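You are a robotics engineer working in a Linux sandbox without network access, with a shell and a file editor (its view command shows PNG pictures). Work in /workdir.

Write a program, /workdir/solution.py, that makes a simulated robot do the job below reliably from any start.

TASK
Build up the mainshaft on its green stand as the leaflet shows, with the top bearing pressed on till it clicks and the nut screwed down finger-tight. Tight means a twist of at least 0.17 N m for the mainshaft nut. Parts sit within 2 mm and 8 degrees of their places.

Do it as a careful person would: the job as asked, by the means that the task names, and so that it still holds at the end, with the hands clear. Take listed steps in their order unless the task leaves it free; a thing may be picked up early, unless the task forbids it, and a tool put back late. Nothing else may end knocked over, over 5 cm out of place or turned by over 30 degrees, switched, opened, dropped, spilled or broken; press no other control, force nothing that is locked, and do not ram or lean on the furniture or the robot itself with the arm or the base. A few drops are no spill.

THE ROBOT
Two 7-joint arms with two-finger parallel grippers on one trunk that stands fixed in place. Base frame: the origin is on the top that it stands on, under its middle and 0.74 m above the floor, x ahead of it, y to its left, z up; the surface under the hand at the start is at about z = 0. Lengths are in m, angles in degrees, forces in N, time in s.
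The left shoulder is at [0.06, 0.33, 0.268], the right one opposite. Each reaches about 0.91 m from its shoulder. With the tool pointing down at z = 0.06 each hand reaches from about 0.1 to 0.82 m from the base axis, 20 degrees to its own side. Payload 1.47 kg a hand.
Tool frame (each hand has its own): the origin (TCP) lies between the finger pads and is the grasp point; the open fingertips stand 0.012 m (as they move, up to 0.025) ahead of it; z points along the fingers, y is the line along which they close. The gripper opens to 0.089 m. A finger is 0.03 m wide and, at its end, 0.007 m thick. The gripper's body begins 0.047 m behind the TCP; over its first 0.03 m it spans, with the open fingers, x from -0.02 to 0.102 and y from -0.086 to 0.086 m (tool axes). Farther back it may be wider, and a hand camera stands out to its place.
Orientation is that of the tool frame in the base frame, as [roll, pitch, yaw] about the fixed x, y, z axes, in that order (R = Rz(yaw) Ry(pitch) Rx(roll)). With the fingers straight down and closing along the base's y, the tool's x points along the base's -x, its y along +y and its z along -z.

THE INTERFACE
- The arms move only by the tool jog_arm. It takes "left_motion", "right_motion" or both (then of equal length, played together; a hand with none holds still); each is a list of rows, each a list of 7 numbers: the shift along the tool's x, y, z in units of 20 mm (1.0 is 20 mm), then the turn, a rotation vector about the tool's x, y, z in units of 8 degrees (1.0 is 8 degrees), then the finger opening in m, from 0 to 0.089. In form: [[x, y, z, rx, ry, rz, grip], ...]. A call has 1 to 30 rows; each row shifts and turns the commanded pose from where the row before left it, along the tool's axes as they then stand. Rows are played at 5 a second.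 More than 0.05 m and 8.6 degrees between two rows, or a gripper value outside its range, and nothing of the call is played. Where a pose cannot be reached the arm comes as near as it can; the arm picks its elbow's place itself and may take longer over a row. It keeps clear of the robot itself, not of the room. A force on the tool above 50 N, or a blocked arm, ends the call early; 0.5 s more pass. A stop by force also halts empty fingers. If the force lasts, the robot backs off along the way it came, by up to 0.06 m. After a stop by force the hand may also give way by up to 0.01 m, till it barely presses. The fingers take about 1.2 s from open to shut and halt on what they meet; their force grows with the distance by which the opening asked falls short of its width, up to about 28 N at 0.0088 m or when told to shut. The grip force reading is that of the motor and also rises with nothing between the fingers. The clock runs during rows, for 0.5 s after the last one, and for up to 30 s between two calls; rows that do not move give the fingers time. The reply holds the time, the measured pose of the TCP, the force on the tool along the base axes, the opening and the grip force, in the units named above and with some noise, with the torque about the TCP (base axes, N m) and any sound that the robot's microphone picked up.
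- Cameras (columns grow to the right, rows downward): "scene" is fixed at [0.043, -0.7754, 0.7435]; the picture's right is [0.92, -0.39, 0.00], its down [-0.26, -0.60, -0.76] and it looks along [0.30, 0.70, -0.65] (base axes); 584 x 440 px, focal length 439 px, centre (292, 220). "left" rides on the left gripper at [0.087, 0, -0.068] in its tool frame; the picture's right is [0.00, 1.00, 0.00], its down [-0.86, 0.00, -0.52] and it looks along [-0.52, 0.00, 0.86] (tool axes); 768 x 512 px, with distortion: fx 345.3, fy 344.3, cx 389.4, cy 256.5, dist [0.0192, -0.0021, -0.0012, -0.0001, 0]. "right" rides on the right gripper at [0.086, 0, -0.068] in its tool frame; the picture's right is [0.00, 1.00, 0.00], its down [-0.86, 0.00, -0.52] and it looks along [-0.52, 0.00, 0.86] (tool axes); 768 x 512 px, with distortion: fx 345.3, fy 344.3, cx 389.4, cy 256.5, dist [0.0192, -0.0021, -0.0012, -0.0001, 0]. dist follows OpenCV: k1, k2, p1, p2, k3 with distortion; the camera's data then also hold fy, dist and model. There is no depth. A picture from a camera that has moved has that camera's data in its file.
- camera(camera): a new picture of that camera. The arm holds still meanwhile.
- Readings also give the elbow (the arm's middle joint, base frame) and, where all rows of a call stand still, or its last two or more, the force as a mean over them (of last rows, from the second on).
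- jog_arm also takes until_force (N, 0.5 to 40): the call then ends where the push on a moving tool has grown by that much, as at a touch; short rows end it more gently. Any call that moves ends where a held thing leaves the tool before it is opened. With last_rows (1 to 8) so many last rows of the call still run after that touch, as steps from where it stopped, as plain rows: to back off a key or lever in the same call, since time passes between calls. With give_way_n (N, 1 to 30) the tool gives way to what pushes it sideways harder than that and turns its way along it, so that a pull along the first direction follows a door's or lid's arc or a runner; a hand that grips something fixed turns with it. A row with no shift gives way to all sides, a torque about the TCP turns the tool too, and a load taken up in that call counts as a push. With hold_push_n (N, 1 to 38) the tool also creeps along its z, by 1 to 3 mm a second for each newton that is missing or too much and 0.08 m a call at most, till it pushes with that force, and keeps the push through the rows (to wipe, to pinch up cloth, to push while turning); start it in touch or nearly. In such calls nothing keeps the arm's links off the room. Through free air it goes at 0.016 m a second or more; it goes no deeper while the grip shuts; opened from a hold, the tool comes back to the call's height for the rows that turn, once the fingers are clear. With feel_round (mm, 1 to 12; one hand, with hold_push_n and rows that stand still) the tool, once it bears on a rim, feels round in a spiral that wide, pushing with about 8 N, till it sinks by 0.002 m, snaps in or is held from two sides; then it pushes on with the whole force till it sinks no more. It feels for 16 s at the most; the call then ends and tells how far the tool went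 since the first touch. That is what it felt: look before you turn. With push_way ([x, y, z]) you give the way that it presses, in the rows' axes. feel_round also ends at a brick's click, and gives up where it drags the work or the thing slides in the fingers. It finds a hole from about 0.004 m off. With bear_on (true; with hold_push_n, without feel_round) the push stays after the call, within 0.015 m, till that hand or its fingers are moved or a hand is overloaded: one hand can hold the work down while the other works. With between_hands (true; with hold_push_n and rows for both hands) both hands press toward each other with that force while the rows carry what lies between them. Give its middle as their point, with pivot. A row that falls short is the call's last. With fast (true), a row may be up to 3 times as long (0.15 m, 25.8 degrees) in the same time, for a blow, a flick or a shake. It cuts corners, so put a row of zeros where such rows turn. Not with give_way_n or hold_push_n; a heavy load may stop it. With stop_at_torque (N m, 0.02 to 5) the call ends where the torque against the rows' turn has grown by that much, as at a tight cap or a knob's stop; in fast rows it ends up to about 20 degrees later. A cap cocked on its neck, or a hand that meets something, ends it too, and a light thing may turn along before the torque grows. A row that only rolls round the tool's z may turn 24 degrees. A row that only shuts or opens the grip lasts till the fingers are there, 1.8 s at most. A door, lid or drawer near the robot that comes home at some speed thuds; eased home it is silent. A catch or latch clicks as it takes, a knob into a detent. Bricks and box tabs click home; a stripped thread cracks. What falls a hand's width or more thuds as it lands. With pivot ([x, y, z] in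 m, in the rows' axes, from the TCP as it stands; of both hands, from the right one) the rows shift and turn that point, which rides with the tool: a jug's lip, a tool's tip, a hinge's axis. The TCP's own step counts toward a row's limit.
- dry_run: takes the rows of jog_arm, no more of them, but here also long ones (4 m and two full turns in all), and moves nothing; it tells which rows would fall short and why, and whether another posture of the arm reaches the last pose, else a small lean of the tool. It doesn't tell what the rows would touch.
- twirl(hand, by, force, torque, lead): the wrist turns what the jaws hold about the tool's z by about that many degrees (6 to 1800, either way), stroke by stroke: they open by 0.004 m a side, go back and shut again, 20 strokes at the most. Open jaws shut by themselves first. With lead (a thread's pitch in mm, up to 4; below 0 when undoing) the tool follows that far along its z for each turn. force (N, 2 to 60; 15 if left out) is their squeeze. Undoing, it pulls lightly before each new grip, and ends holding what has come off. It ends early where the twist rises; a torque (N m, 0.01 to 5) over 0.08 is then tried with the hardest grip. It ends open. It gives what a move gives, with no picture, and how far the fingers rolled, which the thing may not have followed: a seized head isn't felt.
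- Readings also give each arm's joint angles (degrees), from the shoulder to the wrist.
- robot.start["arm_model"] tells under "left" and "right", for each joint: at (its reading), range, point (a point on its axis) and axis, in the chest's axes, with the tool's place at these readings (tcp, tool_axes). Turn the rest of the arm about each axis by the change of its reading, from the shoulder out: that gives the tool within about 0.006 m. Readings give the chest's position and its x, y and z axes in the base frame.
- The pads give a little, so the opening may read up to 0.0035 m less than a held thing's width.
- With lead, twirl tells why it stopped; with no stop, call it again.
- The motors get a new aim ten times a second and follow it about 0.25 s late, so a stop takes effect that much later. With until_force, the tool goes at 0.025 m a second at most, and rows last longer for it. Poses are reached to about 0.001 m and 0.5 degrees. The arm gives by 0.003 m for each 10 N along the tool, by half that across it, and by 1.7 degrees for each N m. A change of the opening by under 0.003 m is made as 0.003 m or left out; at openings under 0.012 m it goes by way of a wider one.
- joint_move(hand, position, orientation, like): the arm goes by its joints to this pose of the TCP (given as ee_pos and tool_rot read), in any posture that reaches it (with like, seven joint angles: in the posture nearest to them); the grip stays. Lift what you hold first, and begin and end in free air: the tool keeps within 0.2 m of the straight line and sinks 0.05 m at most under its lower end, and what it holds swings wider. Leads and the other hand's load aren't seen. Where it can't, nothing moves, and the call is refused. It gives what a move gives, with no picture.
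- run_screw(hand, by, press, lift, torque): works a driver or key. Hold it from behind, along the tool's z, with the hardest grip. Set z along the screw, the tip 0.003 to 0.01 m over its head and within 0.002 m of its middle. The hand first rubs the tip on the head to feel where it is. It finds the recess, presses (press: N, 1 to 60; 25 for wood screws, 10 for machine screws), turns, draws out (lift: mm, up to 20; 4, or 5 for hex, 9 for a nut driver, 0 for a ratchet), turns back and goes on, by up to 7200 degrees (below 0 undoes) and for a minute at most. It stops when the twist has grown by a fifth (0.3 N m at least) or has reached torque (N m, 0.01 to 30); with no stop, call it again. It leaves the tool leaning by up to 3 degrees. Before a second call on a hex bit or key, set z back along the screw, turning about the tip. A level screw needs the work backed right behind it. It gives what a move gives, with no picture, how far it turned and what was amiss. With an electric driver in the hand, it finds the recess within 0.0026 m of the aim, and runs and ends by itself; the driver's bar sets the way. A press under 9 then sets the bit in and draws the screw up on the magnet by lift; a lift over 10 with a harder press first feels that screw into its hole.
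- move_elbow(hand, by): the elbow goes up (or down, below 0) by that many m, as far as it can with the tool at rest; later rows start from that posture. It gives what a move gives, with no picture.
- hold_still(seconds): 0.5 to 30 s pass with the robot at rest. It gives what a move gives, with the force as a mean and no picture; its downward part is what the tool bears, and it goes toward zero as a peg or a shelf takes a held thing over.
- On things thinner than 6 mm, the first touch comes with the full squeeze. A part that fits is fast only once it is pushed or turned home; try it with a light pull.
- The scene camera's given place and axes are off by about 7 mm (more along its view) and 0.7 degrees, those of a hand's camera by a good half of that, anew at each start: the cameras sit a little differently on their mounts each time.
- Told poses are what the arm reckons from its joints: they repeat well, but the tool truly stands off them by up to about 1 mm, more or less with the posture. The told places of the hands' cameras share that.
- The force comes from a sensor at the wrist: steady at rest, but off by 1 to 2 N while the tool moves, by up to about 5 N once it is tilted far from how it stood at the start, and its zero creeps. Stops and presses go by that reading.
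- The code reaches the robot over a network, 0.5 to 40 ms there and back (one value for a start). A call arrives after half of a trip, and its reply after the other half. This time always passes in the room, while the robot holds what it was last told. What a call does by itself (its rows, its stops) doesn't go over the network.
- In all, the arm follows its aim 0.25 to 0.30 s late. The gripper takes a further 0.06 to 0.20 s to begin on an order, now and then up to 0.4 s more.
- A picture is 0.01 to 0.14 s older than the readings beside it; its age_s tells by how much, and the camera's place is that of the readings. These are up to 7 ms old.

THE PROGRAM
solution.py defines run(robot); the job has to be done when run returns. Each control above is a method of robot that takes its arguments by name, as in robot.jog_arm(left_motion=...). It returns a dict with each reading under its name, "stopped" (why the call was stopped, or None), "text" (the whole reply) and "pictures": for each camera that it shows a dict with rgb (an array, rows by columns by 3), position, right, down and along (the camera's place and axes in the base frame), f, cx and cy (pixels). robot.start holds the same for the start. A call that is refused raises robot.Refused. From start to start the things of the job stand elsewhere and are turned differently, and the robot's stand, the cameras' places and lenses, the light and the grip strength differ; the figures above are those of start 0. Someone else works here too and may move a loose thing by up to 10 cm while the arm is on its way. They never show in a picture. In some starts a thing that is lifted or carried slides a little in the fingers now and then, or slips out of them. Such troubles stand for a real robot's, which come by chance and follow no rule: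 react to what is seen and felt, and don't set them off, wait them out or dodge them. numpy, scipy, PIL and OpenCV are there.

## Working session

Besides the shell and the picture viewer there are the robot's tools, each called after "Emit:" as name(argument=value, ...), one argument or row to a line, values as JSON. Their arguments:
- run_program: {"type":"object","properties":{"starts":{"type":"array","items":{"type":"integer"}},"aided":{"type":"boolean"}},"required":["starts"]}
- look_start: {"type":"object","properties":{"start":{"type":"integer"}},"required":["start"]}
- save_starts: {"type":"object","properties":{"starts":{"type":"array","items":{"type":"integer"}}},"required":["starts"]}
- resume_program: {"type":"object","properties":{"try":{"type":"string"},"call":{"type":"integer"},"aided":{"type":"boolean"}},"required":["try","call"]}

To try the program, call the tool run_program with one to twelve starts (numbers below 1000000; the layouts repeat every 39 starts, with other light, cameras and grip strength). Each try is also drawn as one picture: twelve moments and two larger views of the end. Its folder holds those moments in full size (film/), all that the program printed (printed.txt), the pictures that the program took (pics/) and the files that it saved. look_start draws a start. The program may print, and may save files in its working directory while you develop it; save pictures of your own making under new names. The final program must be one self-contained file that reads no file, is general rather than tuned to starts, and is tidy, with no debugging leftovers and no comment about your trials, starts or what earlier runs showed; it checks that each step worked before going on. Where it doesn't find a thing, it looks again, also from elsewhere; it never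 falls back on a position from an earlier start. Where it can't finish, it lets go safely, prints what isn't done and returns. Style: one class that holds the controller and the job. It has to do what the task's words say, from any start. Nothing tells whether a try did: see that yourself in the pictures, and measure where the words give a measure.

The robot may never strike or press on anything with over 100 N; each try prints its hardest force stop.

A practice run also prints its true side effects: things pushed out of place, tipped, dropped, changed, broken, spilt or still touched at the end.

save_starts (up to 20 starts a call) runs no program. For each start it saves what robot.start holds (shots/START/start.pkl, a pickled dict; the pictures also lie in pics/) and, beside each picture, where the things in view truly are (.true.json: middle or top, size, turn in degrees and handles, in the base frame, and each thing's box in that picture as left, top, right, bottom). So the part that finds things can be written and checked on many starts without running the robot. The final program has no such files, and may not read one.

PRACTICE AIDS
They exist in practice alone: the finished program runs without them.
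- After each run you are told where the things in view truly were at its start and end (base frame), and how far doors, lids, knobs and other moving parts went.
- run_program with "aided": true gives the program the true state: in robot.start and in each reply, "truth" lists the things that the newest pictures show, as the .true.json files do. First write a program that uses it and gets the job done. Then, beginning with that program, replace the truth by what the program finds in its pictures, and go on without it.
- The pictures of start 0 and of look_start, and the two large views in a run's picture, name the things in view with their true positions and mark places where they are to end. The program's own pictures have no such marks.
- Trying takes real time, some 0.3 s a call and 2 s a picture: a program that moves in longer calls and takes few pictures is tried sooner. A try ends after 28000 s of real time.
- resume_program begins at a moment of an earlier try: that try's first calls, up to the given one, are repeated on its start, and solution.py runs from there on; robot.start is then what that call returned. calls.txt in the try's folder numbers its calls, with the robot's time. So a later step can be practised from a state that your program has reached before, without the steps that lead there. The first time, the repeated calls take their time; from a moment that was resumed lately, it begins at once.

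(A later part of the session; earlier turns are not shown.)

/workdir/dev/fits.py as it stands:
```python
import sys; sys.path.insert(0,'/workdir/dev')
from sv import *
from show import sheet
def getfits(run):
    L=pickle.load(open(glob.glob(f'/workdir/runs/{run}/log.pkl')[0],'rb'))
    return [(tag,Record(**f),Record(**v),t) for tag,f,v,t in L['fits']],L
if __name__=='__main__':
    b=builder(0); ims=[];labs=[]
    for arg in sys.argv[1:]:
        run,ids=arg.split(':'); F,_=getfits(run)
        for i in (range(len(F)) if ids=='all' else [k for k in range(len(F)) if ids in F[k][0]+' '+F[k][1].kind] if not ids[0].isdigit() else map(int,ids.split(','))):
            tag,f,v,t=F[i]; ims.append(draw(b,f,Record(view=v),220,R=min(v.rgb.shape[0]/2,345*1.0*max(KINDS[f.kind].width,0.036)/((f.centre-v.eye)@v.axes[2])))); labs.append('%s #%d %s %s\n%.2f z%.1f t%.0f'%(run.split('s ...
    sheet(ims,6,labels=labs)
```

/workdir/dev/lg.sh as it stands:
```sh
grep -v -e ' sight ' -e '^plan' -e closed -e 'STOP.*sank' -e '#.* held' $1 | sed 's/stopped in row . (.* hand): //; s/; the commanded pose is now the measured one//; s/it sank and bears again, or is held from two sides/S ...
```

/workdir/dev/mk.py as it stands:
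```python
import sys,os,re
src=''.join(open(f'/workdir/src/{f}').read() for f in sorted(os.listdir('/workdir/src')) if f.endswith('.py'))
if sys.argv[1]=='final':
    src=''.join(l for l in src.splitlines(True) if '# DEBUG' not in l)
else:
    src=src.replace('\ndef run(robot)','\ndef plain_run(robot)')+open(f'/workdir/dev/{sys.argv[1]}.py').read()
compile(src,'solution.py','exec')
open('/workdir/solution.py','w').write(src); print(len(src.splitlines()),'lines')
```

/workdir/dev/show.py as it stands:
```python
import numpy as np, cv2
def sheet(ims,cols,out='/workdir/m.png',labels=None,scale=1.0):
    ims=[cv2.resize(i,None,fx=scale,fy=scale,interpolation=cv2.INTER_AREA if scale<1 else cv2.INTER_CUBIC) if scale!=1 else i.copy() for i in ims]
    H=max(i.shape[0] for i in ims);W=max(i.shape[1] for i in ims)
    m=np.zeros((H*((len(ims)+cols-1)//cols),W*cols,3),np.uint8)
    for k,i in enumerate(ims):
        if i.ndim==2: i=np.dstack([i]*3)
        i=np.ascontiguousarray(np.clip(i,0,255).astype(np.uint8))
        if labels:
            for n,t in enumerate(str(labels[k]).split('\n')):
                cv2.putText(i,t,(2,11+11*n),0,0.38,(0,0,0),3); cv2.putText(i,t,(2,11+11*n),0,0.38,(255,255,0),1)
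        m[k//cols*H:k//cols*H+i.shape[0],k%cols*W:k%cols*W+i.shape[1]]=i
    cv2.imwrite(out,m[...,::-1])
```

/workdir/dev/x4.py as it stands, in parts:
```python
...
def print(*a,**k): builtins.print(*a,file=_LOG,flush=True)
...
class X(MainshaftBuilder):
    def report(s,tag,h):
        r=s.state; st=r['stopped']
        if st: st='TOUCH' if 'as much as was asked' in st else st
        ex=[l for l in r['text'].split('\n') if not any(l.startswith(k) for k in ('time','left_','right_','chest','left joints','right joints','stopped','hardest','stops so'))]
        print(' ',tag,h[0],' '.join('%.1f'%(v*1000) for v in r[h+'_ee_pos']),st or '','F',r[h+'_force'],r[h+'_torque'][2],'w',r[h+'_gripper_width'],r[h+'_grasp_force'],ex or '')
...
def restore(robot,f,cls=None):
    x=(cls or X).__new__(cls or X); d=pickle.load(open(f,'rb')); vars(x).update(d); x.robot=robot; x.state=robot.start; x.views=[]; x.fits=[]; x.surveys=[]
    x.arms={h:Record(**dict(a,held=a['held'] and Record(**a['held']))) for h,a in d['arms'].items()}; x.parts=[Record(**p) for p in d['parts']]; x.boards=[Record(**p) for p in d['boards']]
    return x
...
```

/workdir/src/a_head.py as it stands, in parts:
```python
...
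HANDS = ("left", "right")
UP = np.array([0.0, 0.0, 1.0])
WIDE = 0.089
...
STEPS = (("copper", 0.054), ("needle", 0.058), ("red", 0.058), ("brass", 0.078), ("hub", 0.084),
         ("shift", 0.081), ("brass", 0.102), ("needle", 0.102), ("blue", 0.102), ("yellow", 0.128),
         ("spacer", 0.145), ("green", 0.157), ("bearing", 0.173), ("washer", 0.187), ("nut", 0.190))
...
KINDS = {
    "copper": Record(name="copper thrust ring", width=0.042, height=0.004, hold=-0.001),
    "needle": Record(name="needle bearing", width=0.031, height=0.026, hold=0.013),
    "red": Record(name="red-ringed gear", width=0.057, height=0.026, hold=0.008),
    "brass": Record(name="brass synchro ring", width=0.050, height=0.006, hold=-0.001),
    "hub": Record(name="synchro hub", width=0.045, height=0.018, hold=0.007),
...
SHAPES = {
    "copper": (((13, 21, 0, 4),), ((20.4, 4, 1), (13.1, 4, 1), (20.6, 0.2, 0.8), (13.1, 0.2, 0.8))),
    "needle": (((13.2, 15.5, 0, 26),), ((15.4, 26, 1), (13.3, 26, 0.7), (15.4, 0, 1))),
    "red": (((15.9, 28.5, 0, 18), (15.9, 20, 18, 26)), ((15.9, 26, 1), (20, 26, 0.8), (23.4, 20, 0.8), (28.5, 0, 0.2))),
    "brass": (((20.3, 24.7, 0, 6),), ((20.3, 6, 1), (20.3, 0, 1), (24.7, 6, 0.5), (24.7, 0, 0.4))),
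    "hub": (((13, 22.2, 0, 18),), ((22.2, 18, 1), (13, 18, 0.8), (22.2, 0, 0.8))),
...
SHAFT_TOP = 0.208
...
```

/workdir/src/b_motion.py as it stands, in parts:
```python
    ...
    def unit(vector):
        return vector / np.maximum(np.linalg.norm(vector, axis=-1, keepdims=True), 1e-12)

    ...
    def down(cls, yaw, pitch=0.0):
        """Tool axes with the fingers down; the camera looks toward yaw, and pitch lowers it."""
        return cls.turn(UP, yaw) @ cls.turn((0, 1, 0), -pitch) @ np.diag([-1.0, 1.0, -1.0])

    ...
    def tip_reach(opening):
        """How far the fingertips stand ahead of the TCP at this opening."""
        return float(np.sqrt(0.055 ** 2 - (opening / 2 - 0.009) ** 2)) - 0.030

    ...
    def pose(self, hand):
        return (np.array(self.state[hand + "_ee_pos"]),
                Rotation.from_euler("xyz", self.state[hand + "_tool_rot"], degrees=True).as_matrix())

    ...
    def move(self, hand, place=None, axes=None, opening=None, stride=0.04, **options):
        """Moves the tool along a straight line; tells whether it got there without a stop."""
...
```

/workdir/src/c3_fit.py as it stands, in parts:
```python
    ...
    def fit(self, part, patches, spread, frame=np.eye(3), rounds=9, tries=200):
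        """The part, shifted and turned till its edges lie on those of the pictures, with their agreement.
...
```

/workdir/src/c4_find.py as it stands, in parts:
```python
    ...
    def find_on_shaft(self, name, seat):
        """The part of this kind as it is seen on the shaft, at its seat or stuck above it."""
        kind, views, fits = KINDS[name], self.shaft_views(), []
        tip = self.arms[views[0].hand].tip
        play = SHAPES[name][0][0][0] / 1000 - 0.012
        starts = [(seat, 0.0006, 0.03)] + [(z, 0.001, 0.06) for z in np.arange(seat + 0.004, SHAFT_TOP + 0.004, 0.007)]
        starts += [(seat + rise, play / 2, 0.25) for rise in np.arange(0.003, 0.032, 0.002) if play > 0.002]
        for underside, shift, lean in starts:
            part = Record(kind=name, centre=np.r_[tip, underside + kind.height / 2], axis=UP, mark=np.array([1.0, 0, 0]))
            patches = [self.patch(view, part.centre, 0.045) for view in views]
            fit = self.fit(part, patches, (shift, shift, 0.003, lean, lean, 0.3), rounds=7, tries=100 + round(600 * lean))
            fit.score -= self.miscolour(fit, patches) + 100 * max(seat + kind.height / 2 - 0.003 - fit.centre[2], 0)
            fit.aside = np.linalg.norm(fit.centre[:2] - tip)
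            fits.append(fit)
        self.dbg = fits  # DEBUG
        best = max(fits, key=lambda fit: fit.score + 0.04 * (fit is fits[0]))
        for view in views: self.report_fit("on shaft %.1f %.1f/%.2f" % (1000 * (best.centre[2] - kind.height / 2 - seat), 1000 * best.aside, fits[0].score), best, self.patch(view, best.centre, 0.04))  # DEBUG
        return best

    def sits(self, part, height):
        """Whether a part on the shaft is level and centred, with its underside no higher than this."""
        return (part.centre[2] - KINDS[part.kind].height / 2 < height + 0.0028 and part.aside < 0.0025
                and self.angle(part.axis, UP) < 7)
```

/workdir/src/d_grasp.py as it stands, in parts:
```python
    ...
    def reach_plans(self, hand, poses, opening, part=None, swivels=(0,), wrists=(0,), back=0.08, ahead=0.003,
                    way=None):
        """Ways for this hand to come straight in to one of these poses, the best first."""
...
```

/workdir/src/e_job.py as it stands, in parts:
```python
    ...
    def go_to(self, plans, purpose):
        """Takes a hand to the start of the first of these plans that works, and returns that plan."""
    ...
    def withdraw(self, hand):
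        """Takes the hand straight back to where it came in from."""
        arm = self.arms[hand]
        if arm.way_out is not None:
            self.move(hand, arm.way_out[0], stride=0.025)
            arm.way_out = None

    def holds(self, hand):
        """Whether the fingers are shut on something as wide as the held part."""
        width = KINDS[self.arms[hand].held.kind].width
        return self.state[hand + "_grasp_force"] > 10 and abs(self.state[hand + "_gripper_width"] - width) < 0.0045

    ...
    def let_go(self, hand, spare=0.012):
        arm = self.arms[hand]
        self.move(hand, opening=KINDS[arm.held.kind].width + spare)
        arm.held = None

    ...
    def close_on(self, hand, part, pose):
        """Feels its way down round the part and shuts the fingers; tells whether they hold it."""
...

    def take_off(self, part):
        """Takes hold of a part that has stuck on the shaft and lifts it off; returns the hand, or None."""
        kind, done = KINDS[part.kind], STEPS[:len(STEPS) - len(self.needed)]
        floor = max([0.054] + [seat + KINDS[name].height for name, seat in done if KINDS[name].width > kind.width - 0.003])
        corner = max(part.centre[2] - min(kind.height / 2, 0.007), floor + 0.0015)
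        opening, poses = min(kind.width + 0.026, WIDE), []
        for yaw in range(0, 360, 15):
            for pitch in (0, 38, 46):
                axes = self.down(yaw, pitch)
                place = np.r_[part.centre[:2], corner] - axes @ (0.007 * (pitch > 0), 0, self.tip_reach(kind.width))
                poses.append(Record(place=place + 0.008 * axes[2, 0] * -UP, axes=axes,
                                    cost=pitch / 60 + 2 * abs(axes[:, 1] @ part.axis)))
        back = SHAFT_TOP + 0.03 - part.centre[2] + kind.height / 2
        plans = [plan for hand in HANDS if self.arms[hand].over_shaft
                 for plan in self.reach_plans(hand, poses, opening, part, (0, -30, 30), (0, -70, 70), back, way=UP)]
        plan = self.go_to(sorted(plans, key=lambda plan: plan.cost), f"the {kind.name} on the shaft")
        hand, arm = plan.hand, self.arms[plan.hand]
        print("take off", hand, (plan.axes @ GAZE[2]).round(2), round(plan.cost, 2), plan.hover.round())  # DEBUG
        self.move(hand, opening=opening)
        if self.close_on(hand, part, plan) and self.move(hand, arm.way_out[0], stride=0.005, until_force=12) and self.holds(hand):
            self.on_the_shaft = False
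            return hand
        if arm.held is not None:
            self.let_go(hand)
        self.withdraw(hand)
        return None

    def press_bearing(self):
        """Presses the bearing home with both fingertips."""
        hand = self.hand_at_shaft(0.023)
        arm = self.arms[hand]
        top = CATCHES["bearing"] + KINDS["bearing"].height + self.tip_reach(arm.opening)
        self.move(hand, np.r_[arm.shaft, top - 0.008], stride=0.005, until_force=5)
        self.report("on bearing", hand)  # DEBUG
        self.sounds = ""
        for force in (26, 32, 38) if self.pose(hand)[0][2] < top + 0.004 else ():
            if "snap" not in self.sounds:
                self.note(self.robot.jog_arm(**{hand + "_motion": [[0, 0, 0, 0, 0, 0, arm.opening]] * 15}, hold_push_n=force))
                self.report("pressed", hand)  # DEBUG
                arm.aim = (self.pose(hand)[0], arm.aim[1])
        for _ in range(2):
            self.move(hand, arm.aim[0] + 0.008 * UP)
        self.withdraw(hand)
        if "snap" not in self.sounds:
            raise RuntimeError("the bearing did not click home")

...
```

```bash
cd /workdir; sh dev/lg.sh runs/023_start4/log.txt 190 | grep -v 'gauge ' | head -150
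```

```text
== copper 0.0
tip left [ 278.5 -100.2  198.1] [(0.49), (0.49), (0.49), (0.49)]
tip right [ 280.  -100.5  197.5] [(0.45), (0.45), (0.45), (0.45)]
survey 28 views 79.3 {'left': (True, array([-2.2, -3.7, -1.8,  7.8,  4.1,  2.2])), 'right': (True, array([ 4.6, -1.8, -1.8,  3.7, -0.3, -5.2]))} 2 boards
  blue 103 -243 12 t0 1.01; copper 240 -220 19 t0 1.00; washer 340 188 19 t0 0.98; yellow 416 -78 8 t0 0.96; spacer 203 190 11 t19 0.95; brass 250 20 20 t0 0.95; red 428 189 22 t0 0.92; bras
     held [ 5.1 -0.  20.7] -> [ 4.5  0.  21. ] pitch 15.0 -> 14.4
    GAUGE copper right shift 0.99 play 5.48/5.00
    GAUGE copper right shift -0.93 play 5.31/5.00
     PEEK copper r off [ 0.   0.  -0.2] tool xy [0. 0.] tilt 1 yaw -65.0
  lower 142.0 -> 143.0 r 279.8 -99.8 166.4  F [0.4, 0.2, -0.3] -0.02 w 0.0403 26.9 
  #3 on shaft -1.1 0.4/0.90 copper [ 279.9 -100.    54.9] tilt 1 score 0.90
  #4 on shaft -1.1 0.4/0.90 copper [ 279.9 -100.    54.9] tilt 1 score 0.90
== needle 140.4
     held [ 3.3  0.  24.8] -> [ 3.   0.  25.9] pitch 8.1 -> 6.7
    GAUGE needle right shift 0.76 play 5.24/5.20
    GAUGE needle right shift -0.50 play 5.46/5.20
     PEEK needle r off [0. 0. 1.] tool xy [0. 0.] tilt 1 yaw -35.0
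  lower 126.6 -> 125.2 r 278.8 -100.6 164.3  F [0.3, 0.5, -0.2] -0.01 w 0.0301 27.5 
  #8 on shaft 0.9 0.1/0.67 needle [ 279.9 -100.6   71.9] tilt 1 score 0.67
  #9 on shaft 0.9 0.1/0.67 needle [ 279.9 -100.6   71.9] tilt 1 score 0.67
== red 185.3
     held [-0.4  0.  17.2] -> [-0.9  0.  18.5] pitch -0.1 -> -0.2
    GAUGE red left shift -0.08 play 8.29/7.90
    GAUGE red left shift -1.70 play 8.57/7.90
     PEEK red l off [1.  0.  1.1] tool xy [ 0.5 -0.9] tilt 0 yaw 92.0
  lower 133.5 -> 132.6 l 281.0 -99.9 164.1  F [-0.1, -0.2, -2.4] 0.01 w 0.0573 27.9 
     PEEK red l off [0.  0.  0.9] tool xy [0. 0.] tilt 0 yaw 92.0
  #13 on shaft -1.3 1.1/0.87 red [ 279.6 -100.    69.7] tilt 2 score 0.87
  #14 on shaft -1.3 1.1/0.87 red [ 279.6 -100.    69.7] tilt 2 score 0.87
== brass 243.4
     held [ 0.3 -0.  18.4] -> [ 0.4  0.  18.2] pitch 0.1 -> 0.2
    GAUGE brass left shift 0.27 play 12.70/12.30
    GAUGE brass left shift -0.76 play 12.84/12.30
     PEEK brass l off [0. 0. 0.] tool xy [0. 0.] tilt 0 yaw -74.0
  lower 143.8 -> 143.3 l 279.2 -98.9 164.5  F [0.3, -0.1, 0.2] 0.01 w 0.0486 27.8 
     PEEK brass l off [ 0.   0.  -0.6] tool xy [0. 0.] tilt 0 yaw -74.0
  #18 on shaft 4.2 3.0/0.80 brass [ 276.7 -102.6   85.2] tilt 10 score 0.85
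  #19 on shaft 4.2 3.0/0.80 brass [ 276.7 -102.6   85.2] tilt 10 score 0.85
take off right [-0.9 -0.2 -0.2] 1.08 [ 34.   6.  -0. 107.  14. 111.  19.]
  #20 on shaft 3.5 7.1/0.16 brass [ 278.5 -107.4   84.5] tilt 16 score 0.76
  #21 on shaft 3.5 7.1/0.16 brass [ 278.5 -107.4   84.5] tilt 16 score 0.76
take off right [-0.5 -0.8 -0.2] 1.14 [ 51.   9.   0. 103.  -7. 114.  -9.]
  #22 on shaft 0.8 6.7/0.23 brass [ 286.5 -102.1   81.8] tilt 17 score 0.75
  #23 on shaft 0.8 6.7/0.23 brass [ 286.5 -102.1   81.8] tilt 17 score 0.75
take off right [-0.5  0.8 -0.4] 1.1 [ 20. -30.  -2. 143.  37.  78.  67.]
  #24 on shaft 3.8 7.1/0.21 brass [ 287.1 -100.4   84.8] tilt 13 score 0.79
  #25 on shaft 3.8 7.1/0.21 brass [ 287.1 -100.4   84.8] tilt 13 score 0.79
take off right [-0.9  0.2 -0.4] 0.97 [ 27.  -7.  -1. 121.  24.  97.  37.]
  #26 on shaft 3.2 7.2/0.26 brass [286.8 -98.5  84.2] tilt 14 score 0.78
  #27 on shaft 3.2 7.2/0.26 brass [286.8 -98.5  84.2] tilt 14 score 0.78
take off right [-0.9  0.  -0.4] 0.94 [ 31.  -2.  -1. 114.  18. 101.  28.]
  #28 on shaft 3.4 7.0/0.24 brass [286.3 -97.6  84.4] tilt 15 score 0.78
  #29 on shaft 3.4 7.0/0.24 brass [286.3 -97.6  84.4] tilt 15 score 0.78
take off right [-0.9 -0.2 -0.4] 0.96 [ 36.   2.  -0. 110.  13. 105.  19.]
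Mishap: the brass synchro ring does not go onto its seat.
== brass 440.0
  #30 on shaft 4.1 5.9/0.19 brass [ 285.9 -100.4   85.1] tilt 17 score 0.78
  #31 on shaft 4.1 5.9/0.19 brass [ 285.9 -100.4   85.1] tilt 17 score 0.78
take off right [-0.9 -0.2 -0.4] 0.96 [ 35.   1.  -0. 110.  13. 105.  19.]
  #32 on shaft 2.3 6.7/0.12 brass [286.5 -98.8  83.3] tilt 17 score 0.76
  #33 on shaft 2.3 6.7/0.12 brass [286.5 -98.8  83.3] tilt 17 score 0.76
take off right [-0.9 -0.2 -0.4] 0.95 [ 35.   1.  -0. 110.  13. 105.  19.]
  #34 on shaft 5.4 7.6/0.23 brass [285.3 -95.1  86.4] tilt 10 score 0.68
  #35 on shaft 5.4 7.6/0.23 brass [285.3 -95.1  86.4] tilt 10 score 0.68
take off right [-0.7 -0.7 -0.4] 0.87 [ 46.   5.  -0. 105.   1. 108.   1.]
  #36 on shaft 3.9 6.5/0.16 brass [286.2 -98.6  84.9] tilt 16 score 0.73
  #37 on shaft 3.9 6.5/0.16 brass [286.2 -98.6  84.9] tilt 16 score 0.73
take off right [-0.8 -0.5 -0.4] 0.94 [ 40.   4.  -0. 107.   7. 107.  10.]
  #38 on shaft 3.5 7.1/0.17 brass [ 287.  -100.8   84.5] tilt 17 score 0.70
  #39 on shaft 3.5 7.1/0.17 brass [ 287.  -100.8   84.5] tilt 17 score 0.70
take off right [-0.9 -0.2 -0.4] 0.98 [ 35.   1.  -0. 110.  12. 105.  19.]
  #40 on shaft 4.1 6.8/0.15 brass [ 286.8 -100.    85.1] tilt 17 score 0.72
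  #41 on shaft 4.1 6.8/0.15 brass [ 286.8 -100.    85.1] tilt 17 score 0.72
take off right [-0.8 -0.5 -0.4] 0.96 [ 40.   4.  -0. 107.   6. 107.  10.]
Mishap: the brass synchro ring does not go onto its seat.
== brass 579.0
  #42 on shaft 4.6 6.8/0.17 brass [ 286.7 -100.9   85.6] tilt 15 score 0.70
  #43 on shaft 4.6 6.8/0.17 brass [ 286.7 -100.9   85.6] tilt 15 score 0.70
take off right [-0.8 -0.5 -0.4] 0.96 [ 40.   4.  -0. 107.   6. 107.  10.]
  STOP 599.5 the held thing left the tool
  #44 on shaft 3.4 6.7/0.17 brass [ 286.7 -101.2   84.4] tilt 15 score 0.70
  #45 on shaft 3.4 6.7/0.17 brass [ 286.7 -101.2   84.4] tilt 15 score 0.70
take off right [-0.9 -0.2 -0.4] 0.97 [ 35.   1.  -0. 110.  12. 105.  19.]
  #46 on shaft 4.0 6.9/0.16 brass [ 286.8 -100.3   85. ] tilt 16 score 0.76
  #47 on shaft 4.0 6.9/0.16 brass [ 286.8 -100.3   85. ] tilt 16 score 0.76
take off right [-0.8 -0.5 -0.4] 0.91 [ 40.   4.  -0. 107.   6. 107.  10.]
  #48 on shaft 3.5 6.7/0.14 brass [ 286.6 -101.3   84.5] tilt 14 score 0.74
  #49 on shaft 3.5 6.7/0.14 brass [ 286.6 -101.3   84.5] tilt 14 score 0.74
take off right [-0.9 -0.2 -0.4] 0.94 [ 35.   1.  -0. 110.  12. 105.  19.]
  #50 on shaft 3.7 6.3/0.11 brass [ 286.2 -101.5   84.7] tilt 16 score 0.75
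  #51 on shaft 3.7 6.3/0.11 brass [ 286.2 -101.5   84.7] tilt 16 score 0.75
take off right [-0.9 -0.2 -0.4] 0.93 [ 35.   1.  -0. 110.  12. 105.  19.]
  #52 on shaft 3.2 6.5/0.17 brass [286.3 -98.9  84.2] tilt 18 score 0.74
  #53 on shaft 3.2 6.5/0.17 brass [286.3 -98.9  84.2] tilt 18 score 0.74
take off right [-0.9 -0.2 -0.4] 0.97 [ 35.   1.  -0. 110.  13. 105.  19.]
Mishap: the brass synchro ring does not go onto its seat.
== brass 718.7
  #54 on shaft 2.9 6.4/0.22 brass [285.  -96.5  83.9] tilt 16 score 0.74
  #55 on shaft 2.9 6.4/0.22 brass [285.  -96.5  83.9] tilt 16 score 0.74
take off right [-0.9 -0.2 -0.4] 0.99 [ 36.   1.  -0. 110.  13. 105.  20.]
  #56 on shaft 4.0 6.2/0.25 brass [285.2 -97.1  85. ] tilt 17 score 0.75
  #57 on shaft 4.0 6.2/0.25 brass [285.2 -97.1  85. ] tilt 17 score 0.75
take off right [-0.9 -0.2 -0.4] 0.99 [ 36.   1.  -0. 110.  13. 105.  20.]
  #58 on shaft 3.0 6.5/0.23 brass [284.9 -96.2  84. ] tilt 17 score 0.76
  #59 on shaft 3.0 6.5/0.23 brass [284.9 -96.2  84. ] tilt 17 score 0.76
take off right [-0.9 -0.2 -0.4] 0.95 [ 36.   1.  -0. 110.  13. 105.  20.]
  #60 on shaft 1.9 6.8/0.22 brass [285.  -95.9  82.9] tilt 16 score 0.77
  #61 on shaft 1.9 6.8/0.22 brass [285.  -95.9  82.9] tilt 16 score 0.77
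take off right [-0.9 -0.2 -0.4] 0.94 [ 36.   1.  -0. 110.  13. 105.  20.]
  STOP 809.6 the held thing left the tool
  #62 on shaft 6.8 7.9/0.22 brass [285.8 -95.1  87.8] tilt 11 score 0.64
  #63 on shaft 6.8 7.9/0.22 brass [285.8 -95.1  87.8] tilt 11 score 0.64
take off right [-0.7 -0.7 -0.4] 0.9 [ 46.   5.  -0. 106.   0. 107.   1.]
  #64 on shaft 4.2 6.7/0.20 brass [286.3 -98.3  85.2] tilt 16 score 0.69
  #65 on shaft 4.2 6.7/0.20 brass [286.3 -98.3  85.2] tilt 16 score 0.69
take off right [-0.9 -0.2 -0.4] 0.98 [ 35.   1.  -0. 110.  13. 105.  19.]
Mishap: the brass synchro ring does not go onto its seat.
== brass 857.3
  #66 on shaft 6.5 7.5/0.22 brass [285.6 -95.5  87.5] tilt 11 score 0.69
  #67 on shaft 6.5 7.5/0.22 brass [285.6 -95.5  87.5] tilt 11 score 0.69
take off right [-0.7 -0.7 -0.4] 0.92 [ 46.   5.  -0. 106.   0. 107.   1.]
  #68 on shaft 3.8 6.5/0.21 brass [286.3 -99.1  84.8] tilt 14 score 0.71
  #69 on shaft 3.8 6.5/0.21 brass [286.3 -99.1  84.8] tilt 14 score 0.71
take off right [-0.8 -0.5 -0.4] 0.92 [ 40.   4.  -0. 107.   7. 107.  10.]
  #70 on shaft 4.3 6.8/0.16 brass [ 286.8 -100.9   85.3] tilt 16 score 0.70
  #71 on shaft 4.3 6.8/0.16 brass [ 286.8 -100.9   85.3] tilt 16 score 0.70
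take off right [-0.8 -0.5 -0.4] 0.93 [ 40.   4.  -0. 107.   6. 107.  10.]
  #72 on shaft 3.9 7.1/0.18 brass [ 287.  -101.2   84.9] tilt 13 score 0.72
  #73 on shaft 3.9 7.1/0.18 brass [ 287.  -101.2   84.9] tilt 13 score 0.72
take off right [-0.8 -0.5 -0.4] 0.91 [ 40.   4.  -0. 107.   6. 107.  10.]
  #74 on shaft 3.0 6.8/0.13 brass [ 286.8 -101.1   84. ] tilt 16 score 0.71
  #75 on shaft 3.0 6.8/0.13 brass [ 286.8 -101.1   84. ] tilt 16 score 0.71
take off right [-0.9 -0.2 -0.4] 0.94 [ 35.   1.  -0. 110.  12. 105.  19.]
  #76 on shaft 3.5 6.5/0.17 brass [286.5 -99.9  84.5] tilt 16 score 0.77
  #77 on shaft 3.5 6.5/0.17 brass [286.5 -99.9  84.5] tilt 16 score 0.77
take off right [-0.8 -0.5 -0.4] 0.98 [ 40.   4.  -0. 107.   6. 107.  10.]
Mishap: the brass synchro ring does not go onto its seat.
== brass 996.1
  #78 on shaft 4.1 6.8/0.19 brass [ 286.7 -101.2   85.1] tilt 14 score 0.76
  #79 on shaft 4.1 6.8/0.19 brass [ 286.7 -101.2   85.1] tilt 14 score 0.76
take off right [-0.9 -0.2 -0.4] 0.93 [ 35.   1.  -0. 110.  12. 105.  19.]
  #80 on shaft 3.4 6.9/0.18 brass [ 286.8 -101.5   84.4] tilt 17 score 0.79
  #81 on shaft 3.4 6.9/0.18 brass [ 286.8 -101.5   84.4] tilt 17 score 0.79
take off right [-0.9 -0.2 -0.4] 0.93 [ 35.   1.  -0. 110.  12. 105.  19.]
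  #82 on shaft 3.9 6.7/0.15 brass [ 286.6 -100.    84.9] tilt 16 score 0.73
  #83 on shaft 3.9 6.7/0.15 brass [ 286.6 -100.    84.9] tilt 16 score 0.73
take off right [-0.9 -0.2 -0.4] 0.93 [ 35.   1.  -0. 110.  13. 105.  19.]
  #84 on shaft 2.3 6.7/0.19 brass [ 286.6 -101.4   83.3] tilt 18 score 0.77
  #85 on shaft 2.3 6.7/0.19 brass [ 286.6 -101.4   83.3] tilt 18 score 0.77
take off right [-0.9 -0.2 -0.4] 1.0 [ 35.   1.  -0. 110.  12. 105.  19.]
```

```bash
cd /workdir && sh dev/lg.sh runs/023_start23/log.txt 150 | grep -v 'gauge ' | grep -e == -e GAUGE -e PEEK -e 'on shaft' -e Mishap -e 'take off' -e lower -e felt -e real | cut -c1-130
```

```text
== copper 0.0
    GAUGE copper right shift 0.64 play 5.15/5.00
    GAUGE copper right shift 0.22 play 5.22/5.00
     PEEK copper r off [0.  0.  0.5] tool xy [0. 0.] tilt 1 yaw -74.0
  lower 142.2 -> 142.7 r 279.3 -51.0 165.5  F [-0.1, 0.0, 0.2] 0.01 w 0.0408 27.3 
  #3 on shaft -1.8 0.8/0.84 copper [279.2 -50.4  54.2] tilt 2 score 0.84
  #4 on shaft -1.8 0.8/0.84 copper [279.2 -50.4  54.2] tilt 2 score 0.84
== needle 141.2
    GAUGE needle right shift 1.17 play 5.15/5.20
    GAUGE needle right shift 0.22 play 5.22/5.20
     PEEK needle r off [0.  0.  1.2] tool xy [0. 0.] tilt 1 yaw -47.0
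  lower 126.2 -> 126.1 r 280.5 -49.4 164.9  F [-0.4, 0.1, 0.0] 0.01 w 0.03 27.7 
  #8 on shaft -0.5 1.2/0.70 needle [278.6 -50.   70.5] tilt 2 score 0.70
  #9 on shaft -0.5 1.2/0.70 needle [278.6 -50.   70.5] tilt 2 score 0.70
== red 185.4
    GAUGE red left shift -0.65 play 8.13/7.90
    GAUGE red left shift 0.36 play 8.32/7.90
     PEEK red l off [ 0.   0.  -0.1] tool xy [0. 0.] tilt 0 yaw -129.0
  lower 135.3 -> 135.0 l 280.3 -50.1 164.8  F [-0.1, -0.1, -2.7] 0.0 w 0.0564 28.5 
     PEEK red l off [1.  0.  0.6] tool xy [ 0.5 -0.9] tilt 0 yaw -129.0
  #13 on shaft -1.3 0.4/0.73 red [280.7 -49.6  69.7] tilt 3 score 0.73
  #14 on shaft -1.3 0.4/0.73 red [280.7 -49.6  69.7] tilt 3 score 0.73
== brass 244.7
    GAUGE brass left shift 0.58 play 13.24/12.30
    GAUGE brass left shift 0.20 play 13.25/12.30
     PEEK brass l off [0.  0.  0.2] tool xy [0. 0.] tilt 1 yaw -87.0
  lower 143.5 -> 143.2 l 280.1 -49.7 164.7  F [-0.1, -0.2, -0.4] 0.0 w 0.0504 28.6 
     PEEK brass l off [ 0.   1.  -0.5] tool xy [-0.9 -0.5] tilt 1 yaw -87.0
  #18 on shaft 0.7 1.4/0.74 brass [281.  -48.6  81.7] tilt 1 score 0.74
  #19 on shaft 0.7 1.4/0.74 brass [281.  -48.6  81.7] tilt 1 score 0.74
== hub 294.6
    GAUGE hub left shift 0.23 play 3.66/3.50
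    GAUGE hub left shift -0.13 play 3.28/3.50
     PEEK hub l off [0.  0.  0.2] tool xy [0. 0.] tilt 0 yaw -23.0
  lower 135.0 -> 169.1 l 281.0 -50.4 199.2 TOUCH F [0.1, -0.8, -1.6] -0.01 w 0.0452 27.6 
  lower 135.0 -> 173.2 l 281.1 -50.1 203.3 TOUCH F [0.1, 0.0, -1.7] 0.0 w 0.0452 28.1 
  lower 135.0 -> 170.6 l 280.4 -50.4 200.7 TOUCH F [0.4, -0.5, -1.3] 0.01 w 0.0452 27.8 
  lower 135.0 -> 134.7 l 280.6 -50.2 164.8  F [0.1, -0.3, -1.6] 0.0 w 0.0452 28.5 
  #23 on shaft 0.2 0.3/0.40 hub [280.3 -49.9  93.2] tilt 1 score 0.40
  #24 on shaft 0.2 0.3/0.40 hub [280.3 -49.9  93.2] tilt 1 score 0.40
== shift 359.5
Mishap: the shift sleeve is not where it was seen.
== shift 367.7
    GAUGE shift right shift -0.64 play 15.74/15.00
    GAUGE shift right shift 0.30 play 15.90/15.00
     PEEK shift r off [ 0.  0. -0.] tool xy [0. 0.] tilt 0 yaw -13.0
  lower 130.4 -> 131.1 r 280.5 -51.4 166.4  F [-0.6, 0.1, -1.2] 0.03 w 0.06 27.6 
     PEEK shift r off [ 0.   0.  -0.2] tool xy [0. 0.] tilt 0 yaw -13.0
  #33 on shaft -0.2 0.5/0.65 shift [280.  -50.4  92.8] tilt 1 score 0.65
  #34 on shaft -0.2 0.5/0.65 shift [280.  -50.4  92.8] tilt 1 score 0.65
== brass 545.1
    GAUGE brass right shift -0.05 play 12.90/12.30
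    GAUGE brass right shift 0.22 play 12.87/12.30
     PEEK brass r off [0. 0. 0.] tool xy [0. 0.] tilt 0 yaw 22.0
  lower 143.4 -> 144.4 r 279.1 -51.5 166.0  F [-0.4, -0.1, -0.1] 0.01 w 0.05 28.1 
     PEEK brass r off [ 0.   0.  -0.1] tool xy [0. 0.] tilt 0 yaw 22.0
  #38 on shaft 0.3 0.3/0.72 brass [279.6 -50.1 105.3] tilt 1 score 0.72
  #39 on shaft 0.3 0.3/0.72 brass [279.6 -50.1 105.3] tilt 1 score 0.72
== needle 593.1
    GAUGE needle left shift 0.35 play 5.66/5.20
    GAUGE needle left shift 0.23 play 5.64/5.20
     PEEK needle l off [0.  0.  0.6] tool xy [0. 0.] tilt 0 yaw 118.0
  lower 127.4 -> 127.9 l 280.7 -50.3 165.5  F [-0.3, -0.1, -0.8] 0.01 w 0.0308 27.9 
  #44 on shaft 1.5 0.3/0.53 needle [280.9 -50.2 116.5] tilt 1 score 0.53
  #45 on shaft 1.5 0.3/0.53 needle [280.9 -50.2 116.5] tilt 1 score 0.53
== blue 644.2
    GAUGE blue right shift 0.25 play 8.45/7.80
    GAUGE blue right shift 0.10 play 8.56/7.80
     PEEK blue r off [0.  0.  0.3] tool xy [0. 0.] tilt 0 yaw 123.0
  lower 129.2 -> 130.1 r 279.3 -52.3 166.7  F [-0.6, -0.5, -1.3] 0.01 w 0.052 28.1 
     PEEK blue r off [ 0.   0.  -0.1] tool xy [0. 0.] tilt 0 yaw 123.0
  #49 on shaft -0.2 0.4/0.92 blue [279.7 -50.3 114.3] tilt 1 score 0.92
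  #50 on shaft -0.2 0.4/0.92 blue [279.7 -50.3 114.3] tilt 1 score 0.92
== yellow 696.4
    GAUGE yellow left shift 0.03 play 3.13/3.40
    GAUGE yellow left shift 0.01 play 3.66/3.40
     PEEK yellow l off [0.  0.  0.3] tool xy [0. 0.] tilt 0 yaw 150.0
  lower 135.7 -> 135.2 l 280.2 -50.6 164.5  F [-0.3, -0.1, -1.9] 0.0 w 0.0472 27.8 
  #54 on shaft 0.0 0.1/0.89 yellow [280.6 -49.8 136.5] tilt 1 score 0.89
  #55 on shaft 0.0 0.1/0.89 yellow [280.6 -49.8 136.5] tilt 1 score 0.89
== spacer 750.0
    GAUGE spacer left shift 0.19 play 5.20/5.20
    GAUGE spacer left shift -0.14 play 5.09/5.20
     PEEK spacer l off [1.  0.  0.1] tool xy [ 0.5 -0.9] tilt 0 yaw 17.0
  lower 143.0 -> 145.0 l 280.4 -50.8 171.8 TOUCH F [-0.2, -0.2, 0.2] 0.02 w 0.0332 27.8 
  #59 on shaft -0.4 0.3/0.75 spacer [280.7 -50.2 150.6] tilt 1 score 0.75
  #60 on shaft -0.4 0.3/0.75 spacer [280.7 -50.2 150.6] tilt 1 score 0.75
== green 797.8
    GAUGE green left shift 0.23 play 3.67/3.50
    GAUGE green left shift 0.05 play 3.41/3.50
     PEEK green l off [ 0.   0.  -0.6] tool xy [0. 0.] tilt 0 yaw 50.0
  lower 155.0 -> 172.7 l 280.2 -49.9 200.0 TOUCH F [-0.2, 0.4, 0.2] -0.02 w 0.0396 27.5 
  lower 155.0 -> 173.2 l 280.5 -50.5 200.5 TOUCH F [-0.3, 0.3, 0.4] 0.01 w 0.0396 27.9 
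  lower 155.0 -> 157.2 l 280.4 -49.5 184.5  F [-0.5, 0.6, 2.2] 0.01 w 0.0396 28.2 
  #64 on shaft 0.4 0.4/0.72 green [281.  -50.2 164.9] tilt 2 score 0.72
  #65 on shaft 0.4 0.4/0.72 green [281.  -50.2 164.9] tilt 2 score 0.72
== bearing 857.0
    GAUGE bearing right shift -0.22 play 2.62/2.20
    GAUGE bearing right shift -0.12 play 2.80/2.20
     PEEK bearing r off [0.  0.  0.3] tool xy [0. 0.] tilt 0 yaw 92.0
  lower 171.0 -> 174.4 r 279.6 -51.0 200.1 TOUCH F [-0.7, -0.8, 1.2] 0.01 w 0.0467 28.2 
  #69 on shaft 1.1 0.4/0.75 bearing [279.5 -50.3 181.1] tilt 1 score 0.75
  #70 on shaft 1.1 0.4/0.75 bearing [279.5 -50.3 181.1] tilt 1 score 0.75
  #71 on shaft -0.0 0.5/0.74 bearing [279.4 -50.  180. ] tilt 1 score 0.74
  #72 on shaft -0.0 0.5/0.74 bearing [279.4 -50.  180. ] tilt 1 score 0.74
== washer 931.7
     PEEK washer l off [0.  0.  0.3] tool xy [0. 0.] tilt 3 yaw 39.0
  lower 185.0 -> 188.6 l 281.1 -50.1 212.3 TOUCH F [0.4, 0.1, 0.7] 0.01 w 0.0308 27.5 
  #76 on shaft 1.3 0.5/0.54 washer [281.2 -49.9 189.8] tilt 2 score 0.54
  #77 on shaft 1.3 0.5/0.54 washer [281.2 -49.9 189.8] tilt 2 score 0.54
== nut 964.5
     PEEK nut l off [ 0.  0. -0.] tool xy [0. 0.] tilt 0 yaw -70.0
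  lower 188.0 -> 199.0 l 280.8 -50.4 227.6 TOUCH F [0.3, -0.2, 0.4] 0.02 w 0.024 28.1 
  #81 on shaft 9.0 0.1/0.70 nut [280.6 -50.  205.5] tilt 1 score 0.70
  #82 on shaft 9.0 0.1/0.70 nut [280.6 -50.  205.5] tilt 1 score 0.70
  #83 on shaft 0.5 0.1/0.57 nut [280.7 -50.1 197. ] tilt 1 score 0.57
  #84 on shaft 0.5 0.1/0.57 nut [280.7 -50.1 197. ] tilt 1 score 0.57
real 1472 sim 1171.6
```

```bash
cd /workdir && awk '/== brass 243/,/== brass 440/' runs/023_start4/log.txt | sed 's/stopped in row . (.* hand): //' | cut -c1-170 | tail -42; python dev/fits.py 023_start4:13,14,18,19,20,21,22,23
```

```text
== brass 243.4
plan left 135 0 0.018 0.05 [ 58. -10.   0. 148.  -0.  42.  13.]
  #15 sight brass [249.3  21.   20. ] tilt 0 score 0.95
  #16 sight brass [249.2  21.1  20. ] tilt 0 score 0.96
  closed l 249.0 21.2 38.4  F [0.6, 0.3, 0.6] 0.02 w 0.0486 28.3 
  #17 held brass [278.2 -99.6 262.4] tilt 0 score 0.86
     held [ 0.3 -0.  18.4] -> [ 0.4  0.  18.2] pitch 0.1 -> 0.2
  gauge 12.97 l 272.9 -88.0 212.0 TOUCH F [0.4, -0.4, 0.0] 0.0 w 0.0486 27.9 
  gauge -12.43 l 284.9 -110.4 212.8 TOUCH F [-0.2, 0.8, 0.3] 0.0 w 0.0486 27.6 
    GAUGE brass left shift 0.27 play 12.70/12.30
  gauge 12.08 l 268.5 -105.6 211.5 TOUCH F [0.6, 0.5, -0.1] 0.0 w 0.0486 28.1 
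  gauge -13.60 l 290.7 -92.7 212.3 TOUCH F [-0.9, -0.5, 0.1] -0.01 w 0.0486 27.5 
    GAUGE brass left shift -0.76 play 12.84/12.30
     PEEK brass l off [0. 0. 0.] tool xy [0. 0.] tilt 0 yaw -74.0
  lower 143.8 -> 143.3 l 279.2 -98.9 164.5  F [0.3, -0.1, 0.2] 0.01 w 0.0486 27.8 
     PEEK brass l off [ 0.   0.  -0.6] tool xy [0. 0.] tilt 0 yaw -74.0
  #18 on shaft 4.2 3.0/0.80 brass [ 276.7 -102.6   85.2] tilt 10 score 0.85
  #19 on shaft 4.2 3.0/0.80 brass [ 276.7 -102.6   85.2] tilt 10 score 0.85
take off right [-0.9 -0.2 -0.2] 1.08 [ 34.   6.  -0. 107.  14. 111.  19.]
  closed r 287.4 -99.6 111.9  F [1.6, 2.4, 0.6] -0.08 w 0.0384 0.8 
  #20 on shaft 3.5 7.1/0.16 brass [ 278.5 -107.4   84.5] tilt 16 score 0.76
  #21 on shaft 3.5 7.1/0.16 brass [ 278.5 -107.4   84.5] tilt 16 score 0.76
take off right [-0.5 -0.8 -0.2] 1.14 [ 51.   9.   0. 103.  -7. 114.  -9.]
  closed r 283.3 -97.2 111.9  F [-1.6, 2.1, 0.6] -0.08 w 0.0381 1.2 
  #22 on shaft 0.8 6.7/0.23 brass [ 286.5 -102.1   81.8] tilt 17 score 0.75
  #23 on shaft 0.8 6.7/0.23 brass [ 286.5 -102.1   81.8] tilt 17 score 0.75
take off right [-0.5  0.8 -0.4] 1.1 [ 20. -30.  -2. 143.  37.  78.  67.]
  closed r 288.4 -110.9 113.8  F [-5.5, -4.4, 6.2] 0.1 w 0.0397 4.1 
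  #24 on shaft 3.8 7.1/0.21 brass [ 287.1 -100.4   84.8] tilt 13 score 0.79
  #25 on shaft 3.8 7.1/0.21 brass [ 287.1 -100.4   84.8] tilt 13 score 0.79
take off right [-0.9  0.2 -0.4] 0.97 [ 27.  -7.  -1. 121.  24.  97.  37.]
  closed r 295.0 -103.4 113.4  F [1.4, -2.4, 2.4] 0.04 w 0.0384 1.6 
  #26 on shaft 3.2 7.2/0.26 brass [286.8 -98.5  84.2] tilt 14 score 0.78
  #27 on shaft 3.2 7.2/0.26 brass [286.8 -98.5  84.2] tilt 14 score 0.78
take off right [-0.9  0.  -0.4] 0.94 [ 31.  -2.  -1. 114.  18. 101.  28.]
  closed r 296.2 -99.8 113.9  F [1.8, -3.1, 2.2] 0.01 w 0.0384 1.8 
  #28 on shaft 3.4 7.0/0.24 brass [286.3 -97.6  84.4] tilt 15 score 0.78
  #29 on shaft 3.4 7.0/0.24 brass [286.3 -97.6  84.4] tilt 15 score 0.78
take off right [-0.9 -0.2 -0.4] 0.96 [ 36.   2.  -0. 110.  13. 105.  19.]
  closed r 294.6 -94.9 113.4  F [1.5, 2.4, 1.3] -0.09 w 0.0381 1.3 
Mishap: the brass synchro ring does not go onto its seat.
== brass 440.0
```

View /workdir/m.png

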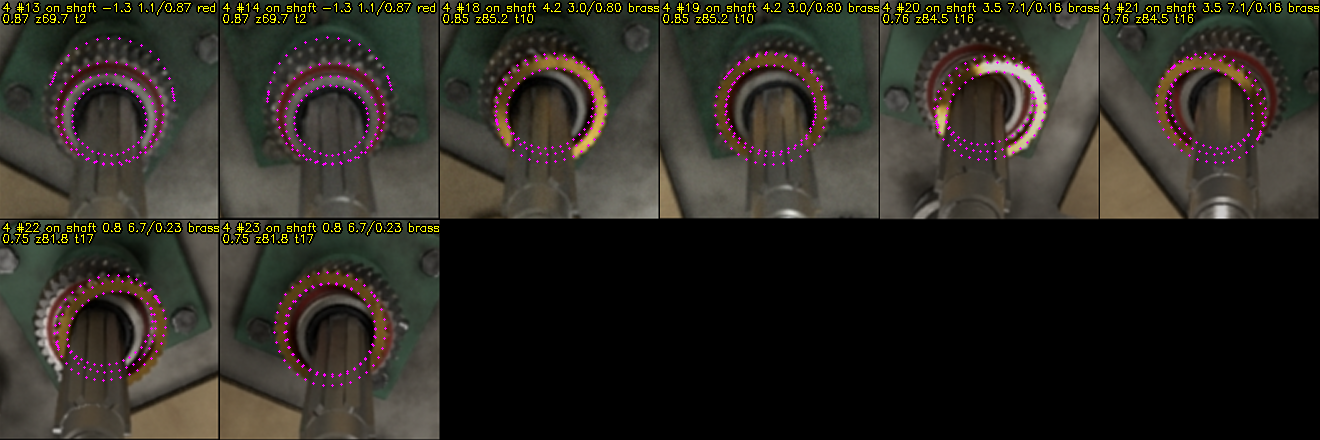

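```bash
cd /workdir && ls runs/023_start4/ck_* | head -12; awk '$2>275 && $2<300' runs/023_start4/calls.txt | head -40; ls dev; cat dev/truth.py | head -30
```

```text
runs/023_start4/ck_00000.0_step_copper.pkl
runs/023_start4/ck_00114.2_lead_copper.pkl
runs/023_start4/ck_00140.4_step_needle.pkl
runs/023_start4/ck_00154.7_lead_needle.pkl
runs/023_start4/ck_00185.3_step_red.pkl
runs/023_start4/ck_00212.9_lead_red.pkl
runs/023_start4/ck_00243.4_step_brass.pkl
runs/023_start4/ck_00267.1_lead_brass.pkl
runs/023_start4/ck_00440.0_step_brass.pkl
runs/023_start4/ck_00579.0_step_brass.pkl
runs/023_start4/ck_00718.7_step_brass.pkl
runs/023_start4/ck_00857.3_step_brass.pkl
215 275.8 s jog_arm
216 277.8 s jog_arm
217 278.9 s jog_arm
218 281.2 s jog_arm
219 282.2 s jog_arm
220 283.0 s jog_arm
221 283.8 s jog_arm
222 284.6 s jog_arm
223 285.4 s jog_arm
224 286.2 s jog_arm
225 287.0 s jog_arm
226 287.0 s camera
227 290.2 s jog_arm
228 291.0 s jog_arm
229 291.1 s camera
230 292.3 s jog_arm
231 293.9 s jog_arm
232 294.8 s joint_move
233 294.8 s camera
234 298.2 s joint_move
235 298.2 s camera
__pycache__
base.py
cam.py
close.py
dump.py
e1.py
e2.py
e3.py
e4.py
fits.py
ident.py
lg.sh
mk.py
offline.py
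show.py
sv.py
truth.py
x1.py
x2.py
x3.py
x4.py
import json,numpy as np
SHORT={'copper thrust ring':'copper','needle bearing':'needle','red-ringed gear':'red','brass synchro ring':'brass','synchro hub':'hub','grooved shift sleeve':'shift','blue-ringed gear':'blue','yellow-ringed gear':'yellow','distance sleeve':'spacer','green-ringed gear':'green','mainshaft bearing':'bearing','black lock washer':'washer','mainshaft nut':'nut'}
def things(s):
    T={}
    for c in ['scene','left','right']:
        for t in json.load(open(f'/workdir/shots/{s%39}/pics/000_{c}.true.json'))['things']:
            T[(t['name'],tuple(t['centre']))]=t
    return list(T.values())
def shaft(s):
    T=things(s); c=[t for t in T if t['name'].startswith('copper')][0]['centre']; b=sorted([t['centre'] for t in T if t['name'].startswith('brass sy')],key=lambda c:c[1])
    w=[t for t in T if t['name'].startswith('black')][0]['centre']
    x=(c[0]+.04+b[1][0]+.04+w[0]-.045+b[0][0]-.045)/4; y=(c[1]+b[1][1])/2
    if s%39==29: return np.array([.28,.1])
    if s%39==33: return np.array([.28,-.4])
    return np.array([round((x-.03)/.05)*.05+.03,round(y/.05)*.05])
```

```bash
cd /workdir && python - <<'EOF'
import re
p='src/e_job.py'; s=open(p).read()
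a=s.index('    def take_off(self, part):'); b=s.index('    def press_bearing(self):')
new='''    def reach_stuck(self, part, middle, across):
        """Plans and goes to where the fingers can close on a part on the shaft, about this middle and this line."""
        kind, done = KINDS[part.kind], STEPS[:len(STEPS) - len(self.needed)]
        floor = max([STEPS[0][1]] + [seat + top / 1000 for name, seat in done for _, outer, _, top in SHAPES[name][0]
                                     if outer / 1000 > kind.width / 2 - 0.0015])
        corner = np.r_[middle, max(part.centre[2] - min(kind.height / 2 + 0.003, 0.007), floor + 0.0015)]
        opening, poses = min(kind.width + 0.028, WIDE), []
        for yaw in range(0, 360, 15):
            for pitch in (0, 42, 48):
                axes = self.down(yaw, pitch)
                poses.append(Record(place=corner - axes @ (0.014 * (pitch > 0), 0, self.tip_reach(kind.width)), axes=axes,
                                    cost=pitch / 60 + 3 * np.linalg.norm(np.cross(axes[:, 1], across))))
        back = SHAFT_TOP + 0.03 - part.centre[2] + kind.height / 2
        plans = [plan for hand in HANDS if self.arms[hand].over_shaft
                 for plan in self.reach_plans(hand, poses, opening, part, (0, -30, 30), (0, -70, 70), back, way=UP)]
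        plan = self.go_to(sorted(plans, key=lambda plan: plan.cost), f"the {kind.name} on the shaft")
        print("reach stuck", plan.hand, (plan.axes[:, 1] @ across).round(2), plan.axes[2, 0].round(2), round(plan.cost, 2), plan.hover.round())  # DEBUG
        self.move(plan.hand, opening=opening)
        return plan

    def straighten(self, part):
        """Pushes a part that has stuck aslant on the shaft to the middle, by closing the fingers round it."""
        plan = self.reach_stuck(part, self.stand, self.unit(np.r_[part.aside, 0]))
        hand, arm = plan.hand, self.arms[plan.hand]
        place = plan.place + np.r_[arm.shaft - self.stand, 0]
        self.move(hand, place + 0.03 * UP, stride=0.02)
        if not self.move(hand, place, stride=0.01, until_force=4):
            self.move(hand, arm.aim[0] + 0.005 * UP)
        self.report("round it", hand)  # DEBUG
        self.move(hand, opening=KINDS[part.kind].width - 0.002)
        self.report("squeezed", hand)  # DEBUG
        self.move(hand, opening=plan.opening)
        self.withdraw(hand)

    def take_off(self, part):
        """Takes hold of a part that has stuck on the shaft and lifts it off; returns the hand, or None."""
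        plan = self.reach_stuck(part, part.centre[:2], self.unit(np.cross(part.axis, UP)))
        hand, arm = plan.hand, self.arms[plan.hand]
        if self.close_on(hand, part, plan) and self.move(hand, arm.way_out[0], stride=0.005, until_force=12) and self.holds(hand):
            self.on_the_shaft = False
            return hand
        if arm.held is not None:
            self.let_go(hand)
        self.withdraw(hand)
        return None

'''
s=s[:a]+new+s[b:]
open(p,'w').write(s)
p='src/c4_find.py'; s=open(p).read()
s=s.replace("fit.aside = np.linalg.norm(fit.centre[:2] - tip)","fit.aside = fit.centre[:2] - tip").replace("1000 * best.aside,","1000 * np.linalg.norm(best.aside),").replace("and part.aside < 0.0025\n                and","and np.linalg.norm(part.aside) < 0.0025\n                and")
open(p,'w').write(s)
EOF
cat > dev/x5_tail.py <<'EOF'

def run(robot):
    x=restore(robot,'/workdir/runs/023_start4/ck_00267.1_lead_brass.pkl')
    a=x.arms['left']; a.held=None; a.aim=x.pose('left'); a.opening=0.062; a.way_out=None; x.on_the_shaft=True
    try:
        for i in range(4):
            part=x.find_on_shaft('brass',0.078)
            if x.sits(part,0.078): break
            x.straighten(part)
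    finally:
        pickle.dump(dict(fits=x.fits,surveys=[]),open('log.pkl','wb'))
EOF
cat dev/x4.py dev/x5_tail.py > dev/x5.py; python dev/mk.py x5
```

```text
1685 lines
```

Emit:
resume_program(
  try="023_start4",
  call=231,
  aided=true,
)

```text
start 4: the program ran to its end; ended at 383 s after 57 calls; force stops 0; side effects: none; picture: runs/024_start4/film.png
truly, at the start (base frame, m): copper thrust ring middle [0.24, -0.22, 0.019], turned -90.0 degrees; red-ringed gear middle [0.429, 0.19, 0.022], turned 107.0 degrees; brass synchro ring middle [0.25, 0.021, 0.02], turned -59.0 degrees; synchro hub middle [0.136, -0.479, 0.009], turned 108.0 degrees; grooved shift sleeve middle [0.169, -0.12, 0.012], turned 104.0 degrees; brass synchro ring middle [0.325, -0.305, 0.02], turned -24.0 degrees; needle bearing middle [0.286, -0.519, 0.013], turned 174.0 degrees; blue-ringed gear middle [0.103, -0.242, 0.013], turned 83.0 degrees; yellow-ringed gear middle [0.416, -0.078, 0.009], turned -144.0 degrees; distance sleeve middle [0.203, 0.19, 0.011], turned 123.0 degrees; green-ringed gear middle [0.396, -0.181, 0.017], turned 159.0 degrees; black lock washer middle [0.34, 0.188, 0.019], turned 51.0 degrees; mainshaft bearing middle [0.408, -0.433, 0.015], turned -18.0 degrees; mainshaft nut middle [0.451, 0.011, 0.016], turned -106.0 degrees; left gear board middle [0.338, 0.103, 0.009], turned -92.0 degrees; mainshaft leaflet middle [0.608, -0.08, 0.133], turned -85.0 degrees
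truly, at the end (base frame, m): needle bearing middle [0.28, -0.1, 0.071], turned -29.0 degrees; red-ringed gear middle [0.281, -0.1, 0.071], turned 89.0 degrees; brass synchro ring middle [0.28, -0.101, 0.084], turned -78.0 degrees; synchro hub middle [0.136, -0.479, 0.009], turned 108.0 degrees; grooved shift sleeve middle [0.169, -0.12, 0.012], turned 104.0 degrees; brass synchro ring middle [0.325, -0.305, 0.02], turned -24.0 degrees; needle bearing middle [0.286, -0.519, 0.013], turned 174.0 degrees; blue-ringed gear middle [0.103, -0.242, 0.013], turned 83.0 degrees; yellow-ringed gear middle [0.416, -0.078, 0.009], turned -144.0 degrees; distance sleeve middle [0.203, 0.19, 0.011], turned 123.0 degrees; green-ringed gear middle [0.396, -0.181, 0.017], turned 159.0 degrees; black lock washer middle [0.34, 0.188, 0.019], turned 51.0 degrees; mainshaft bearing middle [0.408, -0.433, 0.015], turned -18.0 degrees; mainshaft nut middle [0.451, 0.011, 0.016], turned -106.0 degrees; left gear board middle [0.338, 0.103, 0.009], turned -92.0 degrees; right gear board middle [0.325, -0.305, 0.009], turned -90.0 degrees
```

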